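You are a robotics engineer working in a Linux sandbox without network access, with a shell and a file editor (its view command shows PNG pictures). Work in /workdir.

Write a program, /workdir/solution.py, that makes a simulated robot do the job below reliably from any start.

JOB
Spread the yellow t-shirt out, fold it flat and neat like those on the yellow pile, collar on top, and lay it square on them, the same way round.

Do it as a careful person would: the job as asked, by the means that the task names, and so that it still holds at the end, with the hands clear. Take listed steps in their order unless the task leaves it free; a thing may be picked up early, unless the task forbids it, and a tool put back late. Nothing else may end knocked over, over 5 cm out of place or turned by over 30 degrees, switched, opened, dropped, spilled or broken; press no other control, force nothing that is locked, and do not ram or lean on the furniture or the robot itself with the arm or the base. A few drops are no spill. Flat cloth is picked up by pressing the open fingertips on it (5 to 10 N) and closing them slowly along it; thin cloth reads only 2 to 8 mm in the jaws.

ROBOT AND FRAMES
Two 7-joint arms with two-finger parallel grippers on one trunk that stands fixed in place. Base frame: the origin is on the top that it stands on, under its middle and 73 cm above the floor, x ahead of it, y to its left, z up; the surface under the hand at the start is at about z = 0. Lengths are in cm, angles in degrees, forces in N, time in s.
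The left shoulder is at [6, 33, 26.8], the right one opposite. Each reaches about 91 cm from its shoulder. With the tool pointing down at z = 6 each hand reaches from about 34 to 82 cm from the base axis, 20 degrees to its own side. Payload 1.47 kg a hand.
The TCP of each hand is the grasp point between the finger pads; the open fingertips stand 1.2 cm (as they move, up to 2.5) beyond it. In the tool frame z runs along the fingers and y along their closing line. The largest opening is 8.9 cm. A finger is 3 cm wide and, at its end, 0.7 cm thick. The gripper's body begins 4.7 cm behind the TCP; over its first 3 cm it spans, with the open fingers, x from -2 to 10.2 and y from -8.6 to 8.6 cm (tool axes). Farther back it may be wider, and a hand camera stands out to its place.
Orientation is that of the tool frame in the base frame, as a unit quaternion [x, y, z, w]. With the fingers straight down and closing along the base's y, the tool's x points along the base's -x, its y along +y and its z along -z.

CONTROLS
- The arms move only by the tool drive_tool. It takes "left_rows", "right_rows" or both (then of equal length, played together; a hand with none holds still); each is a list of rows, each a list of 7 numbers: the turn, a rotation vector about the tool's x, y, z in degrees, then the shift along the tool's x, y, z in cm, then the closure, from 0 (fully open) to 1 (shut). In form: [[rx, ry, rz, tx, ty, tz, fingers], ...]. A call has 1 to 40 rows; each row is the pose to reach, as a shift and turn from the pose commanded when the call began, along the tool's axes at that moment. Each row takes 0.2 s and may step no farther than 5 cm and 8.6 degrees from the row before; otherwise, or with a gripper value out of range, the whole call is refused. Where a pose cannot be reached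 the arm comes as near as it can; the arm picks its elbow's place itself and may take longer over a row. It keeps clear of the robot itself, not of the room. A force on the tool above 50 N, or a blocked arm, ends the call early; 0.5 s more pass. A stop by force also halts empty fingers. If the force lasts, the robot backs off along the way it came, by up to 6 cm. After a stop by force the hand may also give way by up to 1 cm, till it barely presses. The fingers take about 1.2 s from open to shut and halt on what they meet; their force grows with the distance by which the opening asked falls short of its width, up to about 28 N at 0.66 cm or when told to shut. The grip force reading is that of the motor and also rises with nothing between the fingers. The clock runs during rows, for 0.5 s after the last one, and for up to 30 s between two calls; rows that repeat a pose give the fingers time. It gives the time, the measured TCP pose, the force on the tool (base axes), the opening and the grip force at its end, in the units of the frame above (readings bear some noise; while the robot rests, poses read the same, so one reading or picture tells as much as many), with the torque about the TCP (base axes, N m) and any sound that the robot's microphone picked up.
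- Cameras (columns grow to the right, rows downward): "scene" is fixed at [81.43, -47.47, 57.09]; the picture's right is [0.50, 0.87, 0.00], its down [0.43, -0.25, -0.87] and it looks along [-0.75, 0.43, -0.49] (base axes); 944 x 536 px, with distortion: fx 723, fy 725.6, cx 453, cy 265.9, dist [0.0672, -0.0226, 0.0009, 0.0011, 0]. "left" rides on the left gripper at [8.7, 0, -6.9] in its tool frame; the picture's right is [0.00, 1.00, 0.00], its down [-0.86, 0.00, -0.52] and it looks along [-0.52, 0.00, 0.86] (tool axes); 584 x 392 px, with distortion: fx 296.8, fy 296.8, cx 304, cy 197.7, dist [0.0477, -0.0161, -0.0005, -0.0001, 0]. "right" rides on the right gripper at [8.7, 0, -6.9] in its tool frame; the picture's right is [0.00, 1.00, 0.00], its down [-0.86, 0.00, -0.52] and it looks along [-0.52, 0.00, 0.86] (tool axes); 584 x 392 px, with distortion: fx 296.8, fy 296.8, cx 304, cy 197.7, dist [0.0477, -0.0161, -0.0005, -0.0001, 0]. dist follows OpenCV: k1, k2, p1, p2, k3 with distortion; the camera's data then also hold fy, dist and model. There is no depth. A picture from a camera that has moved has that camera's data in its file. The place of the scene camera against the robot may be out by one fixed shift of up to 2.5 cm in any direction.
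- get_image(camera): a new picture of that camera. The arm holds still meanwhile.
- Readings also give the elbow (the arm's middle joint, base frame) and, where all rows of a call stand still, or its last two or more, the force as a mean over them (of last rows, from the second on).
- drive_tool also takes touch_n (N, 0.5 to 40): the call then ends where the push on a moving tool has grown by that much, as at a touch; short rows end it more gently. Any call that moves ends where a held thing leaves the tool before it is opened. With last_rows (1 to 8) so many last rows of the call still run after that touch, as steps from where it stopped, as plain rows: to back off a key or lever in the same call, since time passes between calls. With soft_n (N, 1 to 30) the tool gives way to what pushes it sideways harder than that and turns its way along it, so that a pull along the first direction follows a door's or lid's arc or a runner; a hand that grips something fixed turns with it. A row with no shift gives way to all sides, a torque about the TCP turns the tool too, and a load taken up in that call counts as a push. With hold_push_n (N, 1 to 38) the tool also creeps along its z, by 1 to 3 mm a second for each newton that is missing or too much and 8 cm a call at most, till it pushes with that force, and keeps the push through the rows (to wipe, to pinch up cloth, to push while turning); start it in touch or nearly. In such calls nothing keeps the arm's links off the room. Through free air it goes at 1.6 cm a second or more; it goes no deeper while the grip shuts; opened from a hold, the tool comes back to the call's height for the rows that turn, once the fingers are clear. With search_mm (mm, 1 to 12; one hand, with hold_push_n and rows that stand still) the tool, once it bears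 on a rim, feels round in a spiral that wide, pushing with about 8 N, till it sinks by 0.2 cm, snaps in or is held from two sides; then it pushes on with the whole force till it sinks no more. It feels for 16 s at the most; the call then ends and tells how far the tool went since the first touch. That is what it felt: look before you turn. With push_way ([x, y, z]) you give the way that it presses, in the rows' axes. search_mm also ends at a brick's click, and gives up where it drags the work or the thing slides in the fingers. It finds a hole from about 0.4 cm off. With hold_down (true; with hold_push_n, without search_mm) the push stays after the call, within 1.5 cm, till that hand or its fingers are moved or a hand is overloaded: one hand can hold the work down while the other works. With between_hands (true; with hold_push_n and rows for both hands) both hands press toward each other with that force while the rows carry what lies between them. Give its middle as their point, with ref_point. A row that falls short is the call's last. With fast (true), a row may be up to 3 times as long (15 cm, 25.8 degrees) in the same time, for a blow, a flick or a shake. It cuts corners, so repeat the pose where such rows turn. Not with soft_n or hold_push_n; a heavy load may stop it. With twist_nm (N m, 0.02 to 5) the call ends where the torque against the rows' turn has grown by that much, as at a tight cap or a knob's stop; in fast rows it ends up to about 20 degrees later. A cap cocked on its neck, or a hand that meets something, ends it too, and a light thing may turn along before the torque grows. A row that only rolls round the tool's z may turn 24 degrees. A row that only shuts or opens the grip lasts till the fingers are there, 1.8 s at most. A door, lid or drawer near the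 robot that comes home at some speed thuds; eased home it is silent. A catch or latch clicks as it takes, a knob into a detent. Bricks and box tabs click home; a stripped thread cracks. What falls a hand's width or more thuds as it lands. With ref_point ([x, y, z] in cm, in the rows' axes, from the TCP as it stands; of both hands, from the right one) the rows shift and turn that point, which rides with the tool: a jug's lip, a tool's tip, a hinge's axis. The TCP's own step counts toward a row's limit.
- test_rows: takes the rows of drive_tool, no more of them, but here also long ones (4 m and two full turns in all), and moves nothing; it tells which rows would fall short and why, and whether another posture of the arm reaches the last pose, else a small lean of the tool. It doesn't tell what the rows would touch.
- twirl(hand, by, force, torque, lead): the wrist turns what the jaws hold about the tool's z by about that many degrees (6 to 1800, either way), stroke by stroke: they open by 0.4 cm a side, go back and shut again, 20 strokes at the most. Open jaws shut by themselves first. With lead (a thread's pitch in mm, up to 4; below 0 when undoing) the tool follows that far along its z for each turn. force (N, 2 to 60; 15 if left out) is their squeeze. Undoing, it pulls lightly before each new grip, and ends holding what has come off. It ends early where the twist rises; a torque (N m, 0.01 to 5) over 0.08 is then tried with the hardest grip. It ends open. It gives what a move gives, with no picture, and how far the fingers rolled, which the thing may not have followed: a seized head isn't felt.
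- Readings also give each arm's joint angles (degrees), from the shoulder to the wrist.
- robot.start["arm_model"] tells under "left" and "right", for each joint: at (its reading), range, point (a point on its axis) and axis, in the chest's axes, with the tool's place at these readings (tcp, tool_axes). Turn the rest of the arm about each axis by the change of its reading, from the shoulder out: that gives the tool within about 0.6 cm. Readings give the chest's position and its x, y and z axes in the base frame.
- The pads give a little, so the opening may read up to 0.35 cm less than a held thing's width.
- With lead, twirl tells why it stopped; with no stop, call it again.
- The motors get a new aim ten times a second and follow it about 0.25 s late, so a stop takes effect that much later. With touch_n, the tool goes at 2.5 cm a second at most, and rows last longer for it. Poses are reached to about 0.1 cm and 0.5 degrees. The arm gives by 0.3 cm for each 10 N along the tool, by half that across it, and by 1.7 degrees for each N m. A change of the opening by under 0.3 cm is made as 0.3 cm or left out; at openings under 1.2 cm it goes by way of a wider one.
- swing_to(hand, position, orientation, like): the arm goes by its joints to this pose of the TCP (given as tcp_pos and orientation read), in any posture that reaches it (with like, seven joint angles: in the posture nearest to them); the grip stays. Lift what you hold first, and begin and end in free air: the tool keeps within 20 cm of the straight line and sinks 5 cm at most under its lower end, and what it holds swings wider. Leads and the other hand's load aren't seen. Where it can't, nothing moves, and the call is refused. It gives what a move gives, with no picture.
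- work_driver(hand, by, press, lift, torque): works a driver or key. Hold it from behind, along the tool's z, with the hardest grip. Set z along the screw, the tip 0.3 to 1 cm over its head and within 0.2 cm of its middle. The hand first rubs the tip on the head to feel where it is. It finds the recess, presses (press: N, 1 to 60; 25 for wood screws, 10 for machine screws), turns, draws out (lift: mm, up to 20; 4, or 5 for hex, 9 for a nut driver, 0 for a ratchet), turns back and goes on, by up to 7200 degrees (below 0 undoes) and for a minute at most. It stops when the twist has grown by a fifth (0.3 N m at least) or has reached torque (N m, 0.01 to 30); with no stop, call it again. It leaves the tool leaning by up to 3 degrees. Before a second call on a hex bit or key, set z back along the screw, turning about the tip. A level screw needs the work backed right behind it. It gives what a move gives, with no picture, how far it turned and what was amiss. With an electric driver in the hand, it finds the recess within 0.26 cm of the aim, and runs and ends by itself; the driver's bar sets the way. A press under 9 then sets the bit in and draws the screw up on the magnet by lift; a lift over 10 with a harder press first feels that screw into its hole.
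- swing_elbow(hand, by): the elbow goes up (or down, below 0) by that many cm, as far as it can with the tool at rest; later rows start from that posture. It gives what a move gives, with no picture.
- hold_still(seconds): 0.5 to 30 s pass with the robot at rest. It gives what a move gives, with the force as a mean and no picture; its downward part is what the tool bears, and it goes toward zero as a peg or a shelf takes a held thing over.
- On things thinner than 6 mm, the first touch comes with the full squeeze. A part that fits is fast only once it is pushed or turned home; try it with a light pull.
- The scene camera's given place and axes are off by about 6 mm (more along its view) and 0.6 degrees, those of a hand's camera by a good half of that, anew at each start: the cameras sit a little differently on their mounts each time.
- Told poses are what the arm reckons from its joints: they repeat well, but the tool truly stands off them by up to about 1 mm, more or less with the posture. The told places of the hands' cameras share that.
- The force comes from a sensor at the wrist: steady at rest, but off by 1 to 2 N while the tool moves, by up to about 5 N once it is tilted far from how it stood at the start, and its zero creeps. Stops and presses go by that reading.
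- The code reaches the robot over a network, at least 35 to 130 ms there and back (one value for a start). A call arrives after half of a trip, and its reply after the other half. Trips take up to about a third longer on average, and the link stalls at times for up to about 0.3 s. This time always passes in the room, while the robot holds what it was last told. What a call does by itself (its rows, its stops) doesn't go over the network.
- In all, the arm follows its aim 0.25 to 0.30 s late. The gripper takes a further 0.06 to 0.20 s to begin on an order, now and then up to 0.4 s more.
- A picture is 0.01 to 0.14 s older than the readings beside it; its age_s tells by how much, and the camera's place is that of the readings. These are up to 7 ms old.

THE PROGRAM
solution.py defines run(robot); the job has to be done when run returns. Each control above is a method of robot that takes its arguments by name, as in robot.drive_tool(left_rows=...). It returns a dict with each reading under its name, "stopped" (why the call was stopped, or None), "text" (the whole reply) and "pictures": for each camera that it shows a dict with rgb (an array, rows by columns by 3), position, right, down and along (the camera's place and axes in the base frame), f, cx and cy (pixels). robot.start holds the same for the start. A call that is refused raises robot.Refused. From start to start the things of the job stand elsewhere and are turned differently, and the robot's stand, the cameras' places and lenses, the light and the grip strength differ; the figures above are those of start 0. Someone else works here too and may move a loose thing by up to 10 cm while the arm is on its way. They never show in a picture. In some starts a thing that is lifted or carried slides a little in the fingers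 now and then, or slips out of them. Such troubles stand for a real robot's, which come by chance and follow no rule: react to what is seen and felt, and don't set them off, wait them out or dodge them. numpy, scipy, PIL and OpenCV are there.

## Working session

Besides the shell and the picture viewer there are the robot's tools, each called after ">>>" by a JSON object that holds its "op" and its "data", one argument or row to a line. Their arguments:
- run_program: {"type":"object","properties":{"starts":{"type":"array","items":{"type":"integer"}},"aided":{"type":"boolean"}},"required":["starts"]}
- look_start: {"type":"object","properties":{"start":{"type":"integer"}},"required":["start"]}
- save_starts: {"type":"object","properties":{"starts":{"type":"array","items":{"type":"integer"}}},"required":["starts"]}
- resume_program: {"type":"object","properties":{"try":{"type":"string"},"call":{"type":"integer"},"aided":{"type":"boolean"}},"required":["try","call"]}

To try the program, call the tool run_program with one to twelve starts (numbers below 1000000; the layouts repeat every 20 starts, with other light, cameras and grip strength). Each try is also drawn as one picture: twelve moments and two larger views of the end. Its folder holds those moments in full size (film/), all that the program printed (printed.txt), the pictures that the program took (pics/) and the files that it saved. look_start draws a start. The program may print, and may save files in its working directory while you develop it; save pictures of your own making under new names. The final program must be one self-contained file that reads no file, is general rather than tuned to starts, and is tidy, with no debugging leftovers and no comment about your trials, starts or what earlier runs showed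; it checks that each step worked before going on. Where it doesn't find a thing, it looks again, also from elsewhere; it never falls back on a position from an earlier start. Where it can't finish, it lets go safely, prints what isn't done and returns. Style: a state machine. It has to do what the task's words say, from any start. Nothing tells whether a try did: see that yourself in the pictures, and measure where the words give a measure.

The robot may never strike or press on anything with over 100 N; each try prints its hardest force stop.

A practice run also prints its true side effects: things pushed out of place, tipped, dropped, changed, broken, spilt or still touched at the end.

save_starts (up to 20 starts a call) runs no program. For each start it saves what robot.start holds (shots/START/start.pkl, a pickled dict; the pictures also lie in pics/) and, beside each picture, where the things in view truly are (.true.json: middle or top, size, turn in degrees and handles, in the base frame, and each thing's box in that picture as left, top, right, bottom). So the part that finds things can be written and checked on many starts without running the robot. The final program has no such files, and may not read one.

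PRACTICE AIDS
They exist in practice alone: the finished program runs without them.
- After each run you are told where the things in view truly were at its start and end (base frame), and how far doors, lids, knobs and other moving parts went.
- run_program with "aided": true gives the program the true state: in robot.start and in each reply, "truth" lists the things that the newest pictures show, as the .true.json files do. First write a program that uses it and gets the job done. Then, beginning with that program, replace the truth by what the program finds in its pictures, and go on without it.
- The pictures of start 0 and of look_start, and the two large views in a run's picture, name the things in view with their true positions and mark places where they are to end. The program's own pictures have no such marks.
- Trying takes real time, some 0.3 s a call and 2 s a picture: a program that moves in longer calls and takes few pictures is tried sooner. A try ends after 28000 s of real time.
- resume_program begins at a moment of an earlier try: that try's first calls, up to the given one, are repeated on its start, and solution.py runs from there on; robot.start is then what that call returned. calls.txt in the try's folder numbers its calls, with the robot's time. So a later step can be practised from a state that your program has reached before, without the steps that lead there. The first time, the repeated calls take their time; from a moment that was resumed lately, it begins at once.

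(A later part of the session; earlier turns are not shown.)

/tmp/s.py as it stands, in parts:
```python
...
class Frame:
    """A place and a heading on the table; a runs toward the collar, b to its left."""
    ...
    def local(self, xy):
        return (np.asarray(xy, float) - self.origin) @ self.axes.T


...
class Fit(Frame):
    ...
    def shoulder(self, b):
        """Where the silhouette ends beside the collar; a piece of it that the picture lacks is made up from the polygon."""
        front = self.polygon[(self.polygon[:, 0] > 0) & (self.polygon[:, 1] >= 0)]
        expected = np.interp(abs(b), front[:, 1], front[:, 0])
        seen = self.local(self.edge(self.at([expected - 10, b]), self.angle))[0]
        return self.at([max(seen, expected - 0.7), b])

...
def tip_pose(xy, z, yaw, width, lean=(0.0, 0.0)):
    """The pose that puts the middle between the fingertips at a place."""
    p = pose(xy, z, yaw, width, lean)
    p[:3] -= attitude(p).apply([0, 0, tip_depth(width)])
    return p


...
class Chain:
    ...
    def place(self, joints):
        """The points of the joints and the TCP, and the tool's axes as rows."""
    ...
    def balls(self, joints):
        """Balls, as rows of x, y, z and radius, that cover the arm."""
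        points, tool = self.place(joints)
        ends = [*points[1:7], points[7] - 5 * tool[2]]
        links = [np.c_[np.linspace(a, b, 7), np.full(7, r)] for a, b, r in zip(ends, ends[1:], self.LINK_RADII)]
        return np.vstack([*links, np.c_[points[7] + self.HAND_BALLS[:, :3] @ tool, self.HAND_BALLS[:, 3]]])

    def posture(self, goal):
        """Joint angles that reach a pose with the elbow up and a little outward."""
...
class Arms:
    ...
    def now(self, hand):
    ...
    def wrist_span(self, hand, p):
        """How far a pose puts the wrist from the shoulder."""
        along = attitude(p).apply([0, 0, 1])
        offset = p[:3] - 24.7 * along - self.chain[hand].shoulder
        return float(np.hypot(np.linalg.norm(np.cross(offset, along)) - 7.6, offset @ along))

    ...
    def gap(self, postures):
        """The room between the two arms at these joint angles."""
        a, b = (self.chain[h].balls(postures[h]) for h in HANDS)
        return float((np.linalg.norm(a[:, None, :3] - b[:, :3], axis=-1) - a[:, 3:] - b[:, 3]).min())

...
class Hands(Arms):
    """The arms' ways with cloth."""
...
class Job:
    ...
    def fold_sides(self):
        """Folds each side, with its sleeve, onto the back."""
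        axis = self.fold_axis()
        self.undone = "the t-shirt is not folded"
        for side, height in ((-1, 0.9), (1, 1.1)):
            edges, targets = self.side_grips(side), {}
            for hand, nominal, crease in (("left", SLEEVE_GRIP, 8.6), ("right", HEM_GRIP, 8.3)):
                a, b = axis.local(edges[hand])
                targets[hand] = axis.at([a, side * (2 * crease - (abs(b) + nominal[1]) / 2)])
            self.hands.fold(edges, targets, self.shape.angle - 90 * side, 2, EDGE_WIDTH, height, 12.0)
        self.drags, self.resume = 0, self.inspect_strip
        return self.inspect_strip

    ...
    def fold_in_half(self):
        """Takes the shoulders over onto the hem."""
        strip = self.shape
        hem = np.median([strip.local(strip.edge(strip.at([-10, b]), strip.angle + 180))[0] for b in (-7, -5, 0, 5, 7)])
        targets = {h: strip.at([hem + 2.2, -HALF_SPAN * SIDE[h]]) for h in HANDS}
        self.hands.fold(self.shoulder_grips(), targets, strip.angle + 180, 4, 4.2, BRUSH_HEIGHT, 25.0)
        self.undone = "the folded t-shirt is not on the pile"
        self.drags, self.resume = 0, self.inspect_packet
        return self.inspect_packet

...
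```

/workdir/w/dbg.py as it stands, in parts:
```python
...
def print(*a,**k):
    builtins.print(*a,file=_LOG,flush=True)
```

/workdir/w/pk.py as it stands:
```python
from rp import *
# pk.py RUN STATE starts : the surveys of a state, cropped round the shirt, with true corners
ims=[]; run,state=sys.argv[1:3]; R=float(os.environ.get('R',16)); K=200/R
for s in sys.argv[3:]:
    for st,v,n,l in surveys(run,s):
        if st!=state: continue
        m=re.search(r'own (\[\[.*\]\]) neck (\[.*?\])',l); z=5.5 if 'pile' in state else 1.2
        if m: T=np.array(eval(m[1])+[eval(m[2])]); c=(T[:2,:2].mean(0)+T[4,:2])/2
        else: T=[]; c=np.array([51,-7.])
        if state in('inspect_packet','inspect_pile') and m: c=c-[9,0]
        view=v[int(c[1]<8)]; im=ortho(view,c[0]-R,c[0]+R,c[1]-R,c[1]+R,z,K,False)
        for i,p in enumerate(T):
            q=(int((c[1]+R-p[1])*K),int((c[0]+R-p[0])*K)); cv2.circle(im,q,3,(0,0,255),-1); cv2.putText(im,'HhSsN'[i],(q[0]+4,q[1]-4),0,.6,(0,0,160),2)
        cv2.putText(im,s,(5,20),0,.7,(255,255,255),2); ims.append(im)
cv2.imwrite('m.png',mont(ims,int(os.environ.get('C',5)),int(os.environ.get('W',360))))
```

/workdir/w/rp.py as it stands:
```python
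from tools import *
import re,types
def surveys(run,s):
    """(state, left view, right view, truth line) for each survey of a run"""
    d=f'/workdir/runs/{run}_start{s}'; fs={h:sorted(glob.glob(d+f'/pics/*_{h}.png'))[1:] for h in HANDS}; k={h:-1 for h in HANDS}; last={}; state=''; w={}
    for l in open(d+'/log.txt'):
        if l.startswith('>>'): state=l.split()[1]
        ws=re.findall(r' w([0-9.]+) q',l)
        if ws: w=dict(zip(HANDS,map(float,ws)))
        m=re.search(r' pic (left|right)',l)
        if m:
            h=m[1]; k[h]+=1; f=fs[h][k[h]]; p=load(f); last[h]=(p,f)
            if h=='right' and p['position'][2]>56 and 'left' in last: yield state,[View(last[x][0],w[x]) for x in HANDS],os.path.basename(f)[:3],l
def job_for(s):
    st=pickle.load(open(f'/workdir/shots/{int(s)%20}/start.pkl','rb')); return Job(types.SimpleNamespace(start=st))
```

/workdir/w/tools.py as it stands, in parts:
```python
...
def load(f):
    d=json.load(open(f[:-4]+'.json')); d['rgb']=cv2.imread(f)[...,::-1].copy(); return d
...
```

```bash
cd /workdir; python3 - <<'E'
import re
for s in (61,64,65,70,72,77,66,79):
    print('==',s); i=-1; act=''; L=open(f'runs/033_start{s}/log.txt').read().split('\n')
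    for k,l in enumerate(L):
        if l.startswith('>>'):
            n=l.split()[1]; act={'lay_out':'L','smooth_hem':'s','recover':'R','lay_diagonal':'G','fold_sides':'F'}.get(n,act)
        if l.startswith('== area'):
            i+=1
            if float(l.split()[2])>.8: print(i,act,l.split()[2],re.sub(r'\s+',' ',L[k].split('fit')[-1] if 'fit' in l else L[k+1]).replace(', ',',').replace('False','F').replace('True','T').replace('share ','').replace('fit ','').replace('miss ',''))
E
cd w; python3 zz.py 033 4 61:6,8,9,11 64:2,3,4,7 70:2,4,6,7
```

```text
== 61
6 L 0.92 [40.9 -9.9] 99 0.65 up F [[0.6,1.1],[0.4,5.1]] [0.79,0.51] ok T
7 s 0.94 [ 42.5 -10.4] 103 0.68 up F [[0.5,1.5],[1.1,2.6]] [0.78,0.59] ok T
8 s 0.93 [ 42.7 -11.2] 103 0.68 up F [[1.5,2.8],[0.5,1.1]] [0.52,0.85] ok T
9 L 0.95 [ 40.5 -11.1] 97 0.71 up T [[0.2,2.7],[2.3,1.7]] [0.7,0.71] ok T
10 s 0.96 [ 39.4 -11.9] 95 0.9 up T [[0.8,1.3],[1.8,1.2]] [0.94,0.86] ok F
11 L 0.88 [38.4 -8.4] 105 0.53 up F [[2.3,0.3],[7.8,1.2]] [0.66,0.4] ok F
12 L 0.97 [37.5 -9.2] 105 0.86 up T [[0.8,2.0],[0.7,1.9]] [0.9,0.82] ok T
13 L 0.95 [40. -9.6] 100 0.77 up F [[0.3,2.3],[1.2,2.6]] [0.79,0.75] ok T
14 s 0.97 [ 41. -10.1] 101 0.92 up F [[1.0,1.4],[1.9,1.4]] [0.93,0.91] ok T
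== 64
2 L 0.9 [ 38.2 -18.7] 95 0.53 up F [[0.5,2.8],[1.7,4.7]] [0.6,0.47] ok F
3 s 0.94 [ 38.6 -19.2] 95 0.82 up F [[0.9,3.9],[2.3,1.0]] [0.69,0.95] ok T
4 L 0.9 [ 38.5 -16.6] 101 0.6 up T [[2.5,1.1],[2.8,0.4]] [0.57,0.63] ok F
5 L 0.92 [ 36.7 -17.4] 99 0.66 up F [[0.5,3.6],[0.6,4.5]] [0.62,0.7] ok T
6 s 0.95 [ 37.5 -17.9] 100 0.79 up F [[1.1,2.7],[0.6,1.2]] [0.63,0.95] ok T
7 L 0.94 [ 38.6 -17. ] 99 0.71 up T [[0.2,1.7],[3.8,3.0]] [0.83,0.6] ok T
8 s 0.96 [ 39.2 -17.4] 99 0.85 up T [[0.9,0.8],[4.5,0.5]] [0.94,0.76] ok T
9 L 0.98 [ 35.4 -16.1] 107 0.91 up F [[3.8,1.5],[0.1,1.2]] [0.89,0.93] ok T
11 L 0.82 [ 35.1 -15.5] 108 0.41 up F [[5.6,0.7],[7.9,1.2]] [0.57,0.25] ok F
12 L 0.93 [ 37.3 -15. ] 105 0.69 up T [[1.5,1.0],[1.6,1.7]] [0.57,0.8] ok T
13 L 0.98 [ 37.7 -16.2] 100 0.91 up F [[0.6,1.3],[1.3,1.3]] [0.95,0.86] ok T
15 L 0.96 [ 38.3 -16.5] 100 0.67 up F [[0.5,1.0],[3.6,0.5]] [0.91,0.44] ok T
17 L 0.99 [ 38.9 -16.1] 100 0.9 up F [[0.7,0.2],[1.2,1.7]] [0.97,0.84] ok T
== 65
2 L 0.92 [ 42.1 -14.7] 90 0.68 up F [[1.1,4.4],[0.8,4.8]] [0.64,0.71] ok T
3 s 0.95 [ 43. -15.6] 90 0.79 up F [[0.8,4.3],[1.1,1.2]] [0.64,0.94] ok F
4 s 0.98 [ 42. -17.5] 89 0.86 up F [[0.8,1.6],[0.8,2.4]] [0.94,0.77] ok F
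5 R 0.97 [ 42. -17.5] 89 0.84 up F [[0.8,1.6],[0.8,2.5]] [0.94,0.74] ok F
6 s 0.97 [ 42.5 -18.4] 90 0.83 up F [[0.6,3.0],[1.2,1.1]] [0.72,0.93] ok F
7 s 0.96 [ 41.7 -19.8] 89 0.83 up F [[0.6,1.2],[0.7,2.1]] [0.91,0.76] ok F
10 L 0.95 [ 43.1 -10.1] 97 0.71 up T [[0.1,1.1],[2.3,1.8]] [0.71,0.71] ok T
11 L 0.92 [ 40.1 -10. ] 98 0.59 up F [[1.3,1.1],[6.8,0.4]] [0.77,0.41] ok T
12 L 0.95 [ 41.9 -12.1] 97 0.76 up T [[0.9,1.3],[1.0,2.9]] [0.83,0.69] ok T
13 s 0.99 [ 42.5 -12.6] 97 0.97 up T [[0.5,0.3],[0.5,0.8]] [0.97,0.97] ok T
14 L 0.85 [42.2 -9.8] 100 0.55 up F [[1.5,1.5],[4.4,1.2]] [0.69,0.4] ok F
15 L 0.88 [ 41. -10.8] 106 0.55 up T [[5.8,3.7],[0.3,3.6]] [0.43,0.67] ok F
16 s 0.92 [ 41.1 -12. ] 105 0.69 up T [[1.0,1.1],[2.1,4.1]] [0.87,0.51] ok T
17 s 0.95 [ 41.5 -12.6] 105 0.91 up T [[1.9,0.5],[1.9,0.6]] [0.91,0.92] ok T
18 L 0.95 [ 41.2 -10.9] 96 0.73 up F [[0.8,3.8],[0.6,3.3]] [0.69,0.77] ok T
19 s 0.96 [ 39.8 -11.9] 93 0.78 up F [[1.1,2.2],[1.0,1.6]] [0.72,0.83] ok T
21 L 0.98 [ 43.3 -12.1] 93 0.77 up F [[0.0,2.4],[0.3,3.2]] [0.76,0.78] ok T
22 s 0.99 [ 44. -12.8] 92 0.91 up F [[0.2,1.4],[1.0,1.0]] [0.94,0.87] ok T
== 70
2 L 0.91 [ 42.1 -10.5] 94 0.61 up F [[0.8,3.5],[1.1,5.4]] [0.64,0.59] ok T
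3 s 0.95 [ 44.4 -11.4] 98 0.78 up F [[0.8,1.3],[0.6,3.3]] [0.94,0.62] ok T
4 s 0.94 [ 45.9 -12.7] 101 0.78 up F [[0.8,1.5],[0.7,2.7]] [0.92,0.64] ok T
5 L 0.96 [ 44.3 -11.5] 93 0.83 up T [[0.1,1.4],[5.1,1.7]] [0.93,0.74] ok T
6 L 0.82 [ 39.6 -14.1] 82 0.42 up F [[1.9,8.9],[2.5,9.3]] [0.48,0.36] ok F
7 L 0.91 [40.6 -9.8] 92 0.63 up T [[2.6,5.5],[1.1,0.9]] [0.33,0.93] ok T
8 R 0.91 [40.6 -9.7] 91 0.63 up T [[2.3,5.5],[1.2,0.8]] [0.31,0.95] ok T
9 R 0.91 [40.7 -9.8] 92 0.67 up T [[2.3,5.4],[1.2,0.7]] [0.39,0.94] ok T
10 L 0.97 [ 43. -11.1] 94 0.81 up F [[0.7,2.3],[1.3,2.0]] [0.82,0.8] ok T
11 s 0.99 [ 42.6 -12.1] 92 0.89 up F [[0.7,1.0],[0.8,2.2]] [0.95,0.82] ok T
12 s 0.99 [ 43.4 -13. ] 94 0.91 up F [[0.9,1.3],[1.0,1.8]] [0.94,0.89] ok T
== 72
2 L 0.9 [43.2 -9. ] 94 0.59 up F [[0.4,3.9],[0.8,5.6]] [0.61,0.56] ok T
3 s 0.93 [ 44.8 -10.5] 98 0.72 up F [[1.0,4.5],[1.4,2.8]] [0.62,0.83] ok T
4 s 0.94 [ 44.2 -11.8] 94 0.76 up F [[0.6,2.0],[1.3,5.1]] [0.91,0.61] ok T
5 L 0.88 [44. -7.7] 100 0.51 up T [[0.8,0.1],[5.1,1.7]] [0.64,0.37] ok F
6 L 0.95 [41.7 -6.8] 105 0.64 up F [[1.2,0.8],[5.6,1.6]] [0.95,0.33] ok T
7 L 0.97 [43. -8.1] 96 0.76 up T [[0.6,0.9],[1.7,3.8]] [0.94,0.57] ok T
8 s 0.99 [43.7 -8.6] 95 0.89 up T [[0.5,0.5],[1.1,0.8]] [0.93,0.84] ok T
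9 L 0.98 [43.7 -7.9] 99 0.76 up F [[0.7,0.7],[4.1,0.8]] [0.97,0.55] ok T
== 77
2 L 0.9 [ 43.9 -11.2] 96 0.58 up F [[0.3,1.0],[2.1,6.6]] [0.78,0.38] ok F
3 s 0.92 [ 46. -12.8] 101 0.67 up F [[0.7,0.9],[3.1,4.0]] [0.9,0.45] ok T
4 s 0.9 [ 48.6 -14.2] 105 0.56 up F [[1.1,4.6],[4.0,3.9]] [0.74,0.39] ok F
5 L 0.93 [ 40.7 -11.6] 96 0.6 up T [[2.0,3.6],[3.1,4.3]] [0.68,0.53] ok T
6 s 0.94 [ 42. -12.1] 97 0.72 up T [[2.2,1.0],[4.3,1.2]] [0.93,0.51] ok T
7 L 0.92 [ 40.5 -10.5] 98 0.58 up F [[2.0,3.4],[2.0,4.7]] [0.66,0.51] ok T
8 s 0.95 [ 41.6 -11.1] 100 0.7 up F [[2.7,1.5],[2.7,1.8]] [0.86,0.53] ok T
== 66
2 L 0.89 [ 42.3 -13.9] 93 0.6 up F [[0.4,2.6],[0.7,7.2]] [0.71,0.49] ok F
3 s 0.95 [ 43.6 -14.8] 95 0.78 up F [[0.6,4.1],[0.3,1.7]] [0.75,0.8] ok T
4 s 0.97 [ 42.5 -15.5] 91 0.78 up F [[1.1,1.3],[0.3,3.1]] [0.94,0.62] ok F
5 L 0.98 [ 42.7 -13.9] 94 0.91 up F [[1.0,2.0],[0.7,1.9]] [0.91,0.91] ok T
== 79
2 L 0.97 [ 42.1 -11.8] 103 0.68 up T [[0.9,0.3],[1.2,3.5]] [0.83,0.54] ok T
3 s 1.02 [ 43.2 -12.2] 104 0.94 up T [[0.7,0.9],[0.2,1.0]] [0.94,0.94] ok T
4 L 1.02 [ 45. -14.3] 97 0.82 up F [[1.3,0.9],[2.4,0.2]] [0.79,0.85] ok T
```

View /workdir/w/m.png

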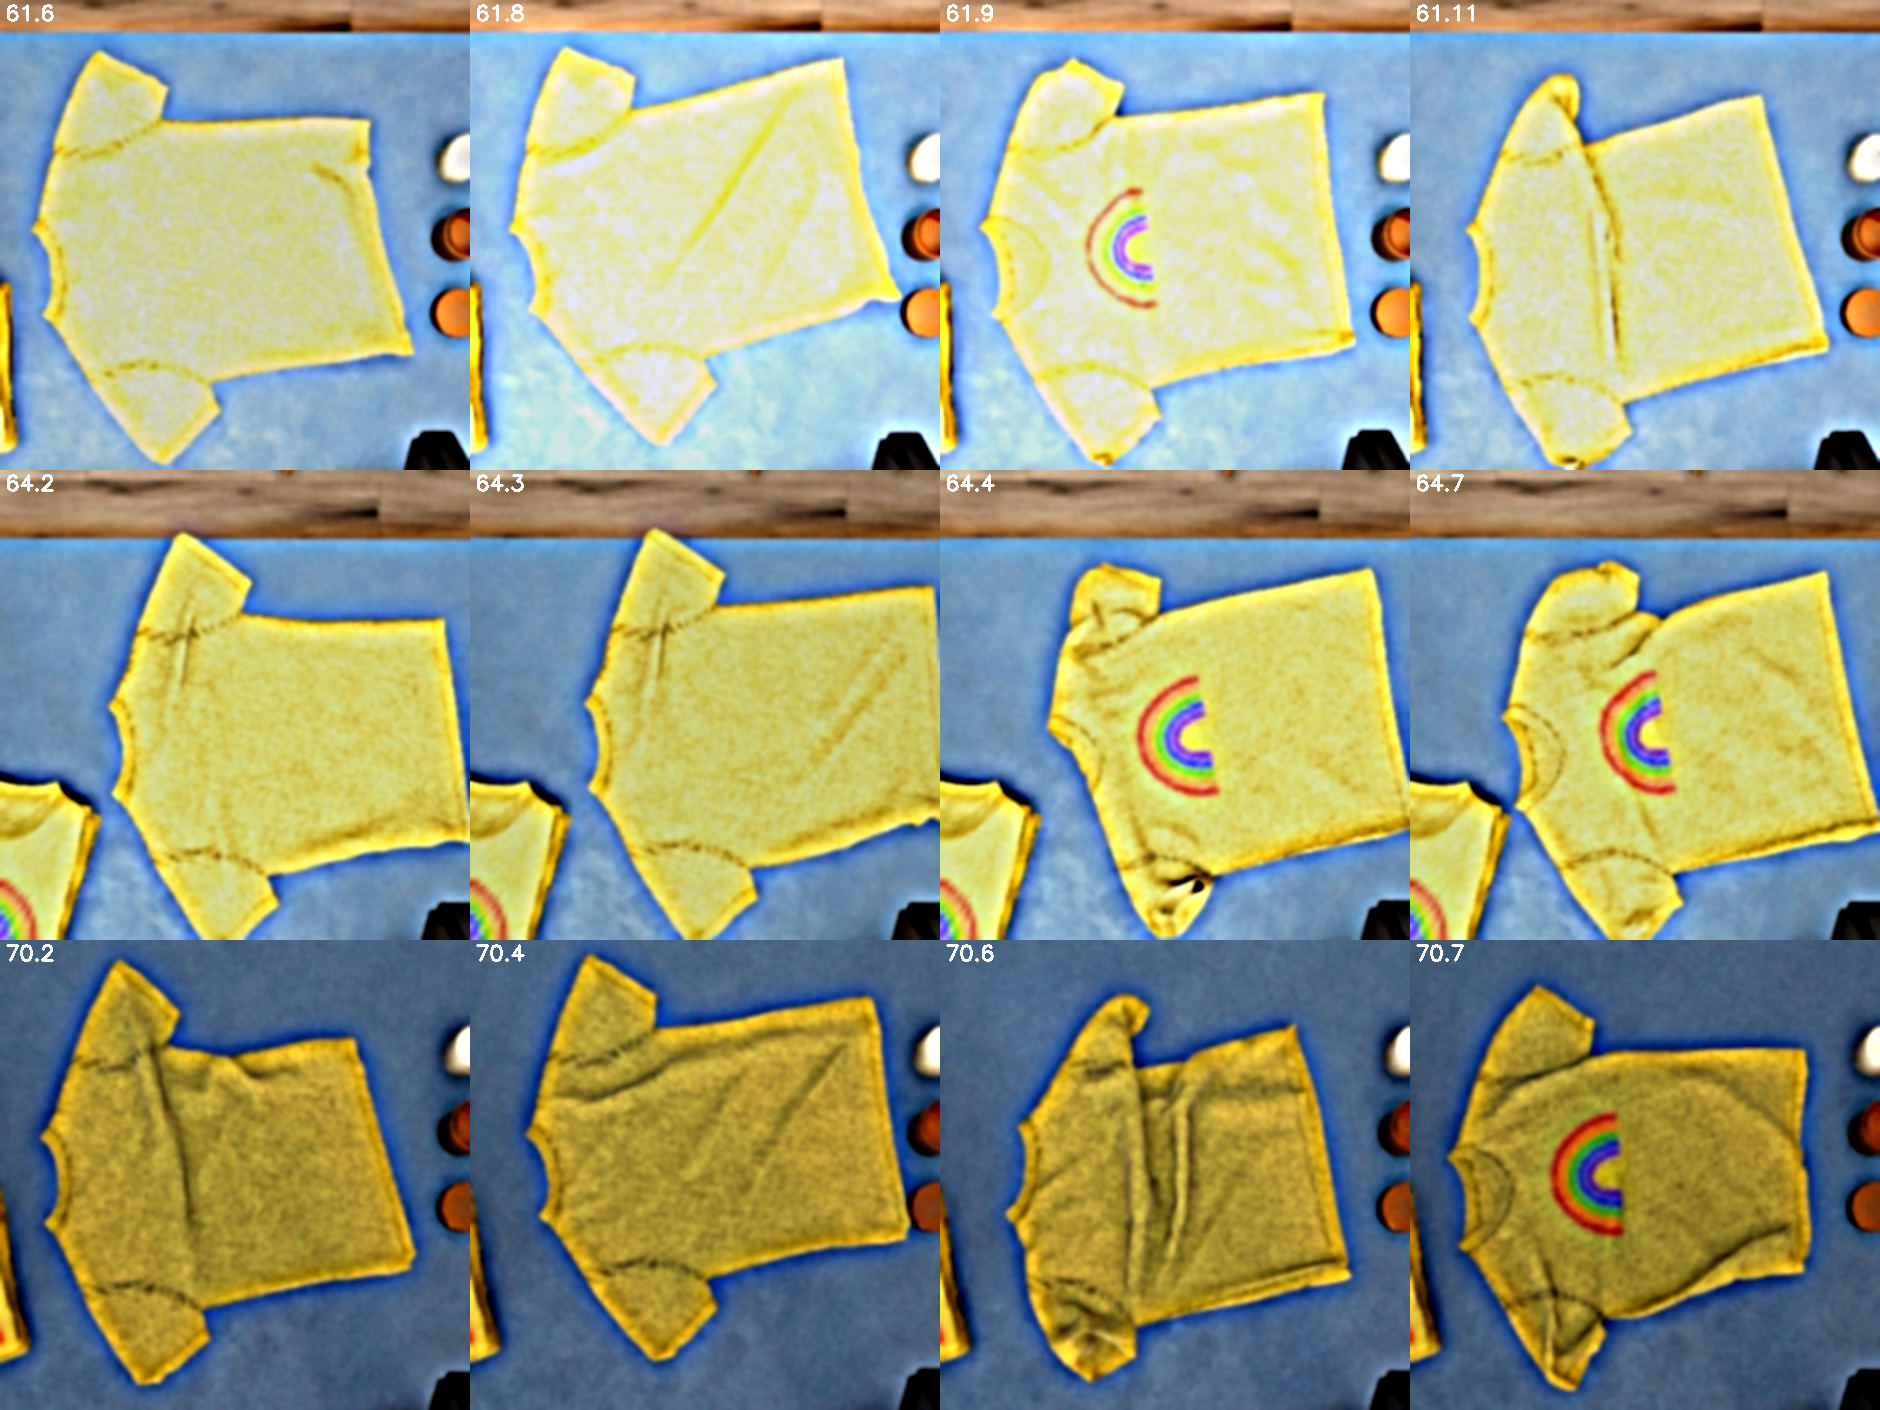

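```bash
cd /workdir; cat src/[a-y]_*.py > /tmp/s.py; python3 - <<'E'
import re,pickle,types
exec(open('/tmp/s.py').read())
for s in (61,64,65,66,68,70,72,73,74,75,77,79):
    L=open(f'runs/033_start{s}/log.txt').read().split('\n'); out=[]
    st=''
    for k,l in enumerate(L):
        if l.startswith('>>'): st=l.split()[1]
        if l.startswith('== fit') and st=='inspect_strip': out.append('strip '+re.sub(r'\s+',' ',l[l.index(' w ')+3:]))
        if l.startswith('== fit') and st=='inspect_packet':
            m=re.match(r'== fit \[\s*(\S+)\s+(\S+?)\s*\] (\S+)',l); P=Frame((float(m[1]),float(m[2])),float(m[3]))
        if st=='stack' and ' drive13 ' in l or st=='stack' and re.search(r' drive1[0-9] ',l) and 'lift' not in str(out):
            pl=L[k-1]; xy=[np.array(eval(x)) for x in re.findall(r'\|[lr] (\[.*?\])',pl)]
            out.append('lift a %s w %s -> %s'%([P.local(p[:2])[0].round(1).item() for p in xy],re.findall(r' w([0-9.]+) q',pl),re.findall(r' w([0-9.]+) q',l)))
        if l.startswith('== square True'): out.append(l[15:].replace('array',''))
    print(s,' | '.join(out[-4:]).replace("'",''))
for s,h,q in ((4,'right',[-14,-36,-2,181,2,32,56]),(4,'right',[-5,-28,-18,181,-15,23,65]),(4,'right',[-28,-39,24,181,28,35,48]),(5,'right',[-22,-37,24,181,27,33,66])):
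    H=Hands(types.SimpleNamespace(start=pickle.load(open(f'shots/{s}/start.pkl','rb')))); ch=H.chain[h]
    pts,tool=ch.place(np.array(q,float)); along=tool[2]; off=pts[7]-24.7*along-ch.shoulder
    print(pts[7].round(1),ch.shoulder.round(1),np.degrees(np.arccos(-along[2])).round(1),np.hypot(np.linalg.norm(np.cross(off,along))-7.6,off@along).round(2),ch.limits[3])
for r in (21.5,22,22.5,23,24):
    p=tip_pose(H.shoulder['right']+[r,0],0,90,3.4,(3.9,0)); print(r,round(H.wrist_span('right',p),1),H.chain['right'].posture(p).round())
E
```

```text
61 strip [16.6 16.7 16.2 15.7] neck -0.1 | strip [16.9 16.7 16.9 16.3] neck -0.3 | lift a [7.1, 7.6] w [0.87, 0.93] -> [0.81, 0.81] | (([0.1, 0. ]), -2)
64 strip [16.8 16.5 16.8 16.2] neck 1.2 | strip [16.8 16.8 17.3 16.3] neck -0.2 | lift a [5.9, 8.4] w [1.08, 0.8] -> [0.99, 0.64] | (([0. , 0.2]), -4)
65 strip [17.4 17.2 17.4 16.9] neck 0.1 | strip [17.6 17.3 17.9 17.1] neck -0.0 | lift a [7.6, 7.9] w [0.85, 1.01] -> [0.76, 0.88] | (([ 0.1, -0.1]), 0)
66 strip [17.4 17.4 17.4 16.2] neck 1.1 | strip [17.6 17.7 18. 16.9] neck 0.7 | lift a [6.4, 8.4] w [0.85, 0.68] -> [0.72, 0.52] | (([-0.2, -0. ]), -5)
68 strip [16.8 17.2 17.6 17.2] neck 1.1 | strip [17.1 17.6 17.6 17.1] neck 0.5 | lift a [7.0, 8.1] w [0.75, 0.75] -> [0.65, 0.6] | (([-0.2, -0.1]), -3)
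70 strip [17.6 17.5 17.5 17.2] neck 1.2 | strip [17.3 17.6 18.1 17.2] neck 0.6 | lift a [6.6, 7.8] w [0.86, 0.68] -> [0.79, 0.58] | (([-0.5,  0.5]), -3)
72 strip [16.8 17.3 17.6 17. ] neck 0.1 | strip [17.6 17.3 17.9 17.3] neck -1.0 | lift a [6.5, 7.2] w [0.81, 0.67] -> [0.73, 0.59] | (([-0.2,  0.5]), -3)
73 strip [17.7 17.2 16.7 16.2] neck -0.2 | strip [17.9 17.2 16.9 16.1] neck -1.2 | lift a [8.8, 7.1] w [0.68, 0.96] -> [0.48, 0.88] | (([-0.1, -0.4]), 3)
74 strip [17.2 17.9 17.4 17.1] neck 1.3 | strip [17.4 18. 17.5 17.1] neck 0.9 | lift a [7.4, 9.4] w [0.88, 0.8] -> [0.76, 0.71] | (([1.8, 0. ]), -5)
75 strip [15.9 16.4 16.9 17.2] neck 0.5 | strip [16.3 16.5 17.4 17.6] neck 0.3 | lift a [6.4, 8.2] w [0.97, 0.86] -> [0.83, 0.76] | (([-0.2,  0.5]), -4)
77 strip [16.6 16.7 16.7 16. ] neck -0.6 | strip [16.7 16.8 17.1 16.6] neck -0.5 | lift a [7.7, 7.1] w [0.8, 0.95] -> [0.72, 0.85] | (([-0.1,  0.1]), 1)
79 strip [17.6 17.4 17.8 16.4] neck -0.3 | strip [17.6 17.6 18.1 18.1] neck -1.2 | lift a [7.4, 7.6] w [0.71, 0.69] -> [0.55, 0.6] | (([ 0.2, -0.1]), 1)
[ 27.3 -38.3   5.8] [  6.  -33.   26.8] 3.7 13.41 [ -3. 181.]
[ 27.7 -38.5   3.8] [  6.  -33.   26.8] 4.3 13.27 [ -3. 181.]
[ 27.  -38.1   5.8] [  6.  -33.   26.8] 3.7 12.92 [ -3. 181.]
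[ 27.4 -36.    5.3] [  6.  -33.   26.8] 3.4 12.93 [ -3. 181.]
21.5 12.1 [ -36.  -28.   54.  177.   53.   29. -124.]
22 12.6 [ -31.  -25.   47.  177.   46.   25. -120.]
22.5 13.1 [ -26.  -22.   40.  177.   39.   22. -115.]
23 13.6 [ -21.  -20.   32.  177.   31.   20. -110.]
24 14.6 [ -12.  -17.   18.  177.   18.   17. -101.]
```

```bash
cd /workdir; for s in 61 64 65 66 68 70 72 73 74 75 77 79; do echo -n "$s "; awk '/^>>/{st=$2} /^== fit/&&st=="inspect_packet"{l=$0} END{print l}' runs/033_start$s/log.txt | cut -c8-130; done; python3 - <<'E'
import re,pickle,types
exec(open('/tmp/s.py').read())
H=Hands(types.SimpleNamespace(start=pickle.load(open(f'shots/4/start.pkl','rb'))))
for l,r in (([70,19,14,121,-12,42,20],[-5,-28,-18,181,-15,23,65]),([70,18,14,121,-12,43,20],[-14,-36,-2,181,2,32,56]),([69,10,14,118,-7,53,15],[-15,-55,-2,171,1,61,56]),([50,17,31,134,-23,33,20],[-28,-39,24,181,28,35,48]),([59,11,14,142,-13,27,-7],[-22,-37,24,181,27,33,66])):
    print(round(H.gap({'left':np.array(l,float),'right':np.array(r,float)}),1),end=' ')
    a,b=H.chain['left'].balls(np.array(l,float)),H.chain['right'].balls(np.array(r,float)); d=np.linalg.norm(a[:,None,:3]-b[:,:3],axis=-1)-a[:,3:]-b[:,3]; i,j=np.unravel_index(d.argmin(),d.shape); print(i,j,a[i].round(),b[j].round(), H.now('left')[3] if 0 else '')
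E
cd w; python3 pk.py 033 inspect_packet 61 64 65 66 68 70 72 73 74 75 77 79
```

```text
61 [50.3 -6.4] -7 share 0.92 excess [0.0, 0.0, 0.0, 0.0] lack [0.0, 0.0, 0.0] w [17.3 16.6 16.5] neck 0
64 [ 48.8 -10.2] -9 share 0.89 excess [2.4375, 0.4375, 0.0, 0.0] lack [0.0, 0.0, 0.0] w [16.9 17.  17.3] neck 0
65 [49.5 -6.3] -8 share 0.88 excess [1.25, 0.125, 0.0, 0.0] lack [0.0, 0.0, 0.0] w [17.4 18.1 17.1] neck 0
66 [51. -7.] -10 share 0.93 excess [1.25, 0.3125, 0.0, 0.0] lack [0.0, 0.0, 0.0] w [17.4 17.8 17.7] neck 0
68 [ 47.5 -10.3] -9 share 0.93 excess [0.1875, 0.0, 0.0, 0.0] lack [0.0, 0.0, 0.0] w [18.2 17.6 17.8] neck 0
70 [50.7 -7.3] -9 share 0.92 excess [0.5625, 0.0, 0.0, 0.0] lack [0.0, 0.0, 0.0] w [17.9 17.9 17. ] neck 0
72 [51.2 -7.4] -7 share 0.97 excess [0.3125, 0.0, 0.0, 0.0] lack [0.0, 0.0, 0.0] w [17.9 18.1 17.6] neck 0
73 [50.2 -4.9] 5 share 0.8 excess [5.8125, 1.8125, 0.0625, 0.0] lack [0.0, 0.0, 0.0] w [17.  17.2 17.2] neck 0
74 [49.  -6.3] -9 share 0.76 excess [7.9375, 3.125, 0.875, 0.0625] lack [0.0, 0.0, 0.0] w [18.6 18.2 17.4] neck 0
75 [50.  -6.7] -10 share 0.91 excess [2.375, 0.5625, 0.0, 0.0] lack [0.0, 0.0, 0.0] w [17.3 17.4 17.4] neck 0
77 [49.6 -6.8] -7 share 0.97 excess [0.1875, 0.0, 0.0, 0.0] lack [0.0, 0.0, 0.0] w [17.2 17.3 17. ] neck 0
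79 [51.3 -8.7] -9 share 0.95 excess [0.125, 0.0, 0.0, 0.0] lack [0.0, 0.0, 0.0] w [17.7 17.9 18.1] neck 0
6.6 34 0 [ 12. -16.  22.   5.] [  6. -33.  27.   6.] 
6.4 42 0 [ 15. -24.  15.   4.] [  6. -33.  27.   6.] 
3.3 42 0 [ 16. -23.  22.   4.] [  6. -33.  27.   6.] 
11.9 42 0 [ 14. -19.  11.   4.] [  6. -33.  27.   6.] 
14.3 42 43 [ 17. -14.  10.   4.] [ 22. -36.  11.   4.] 
```

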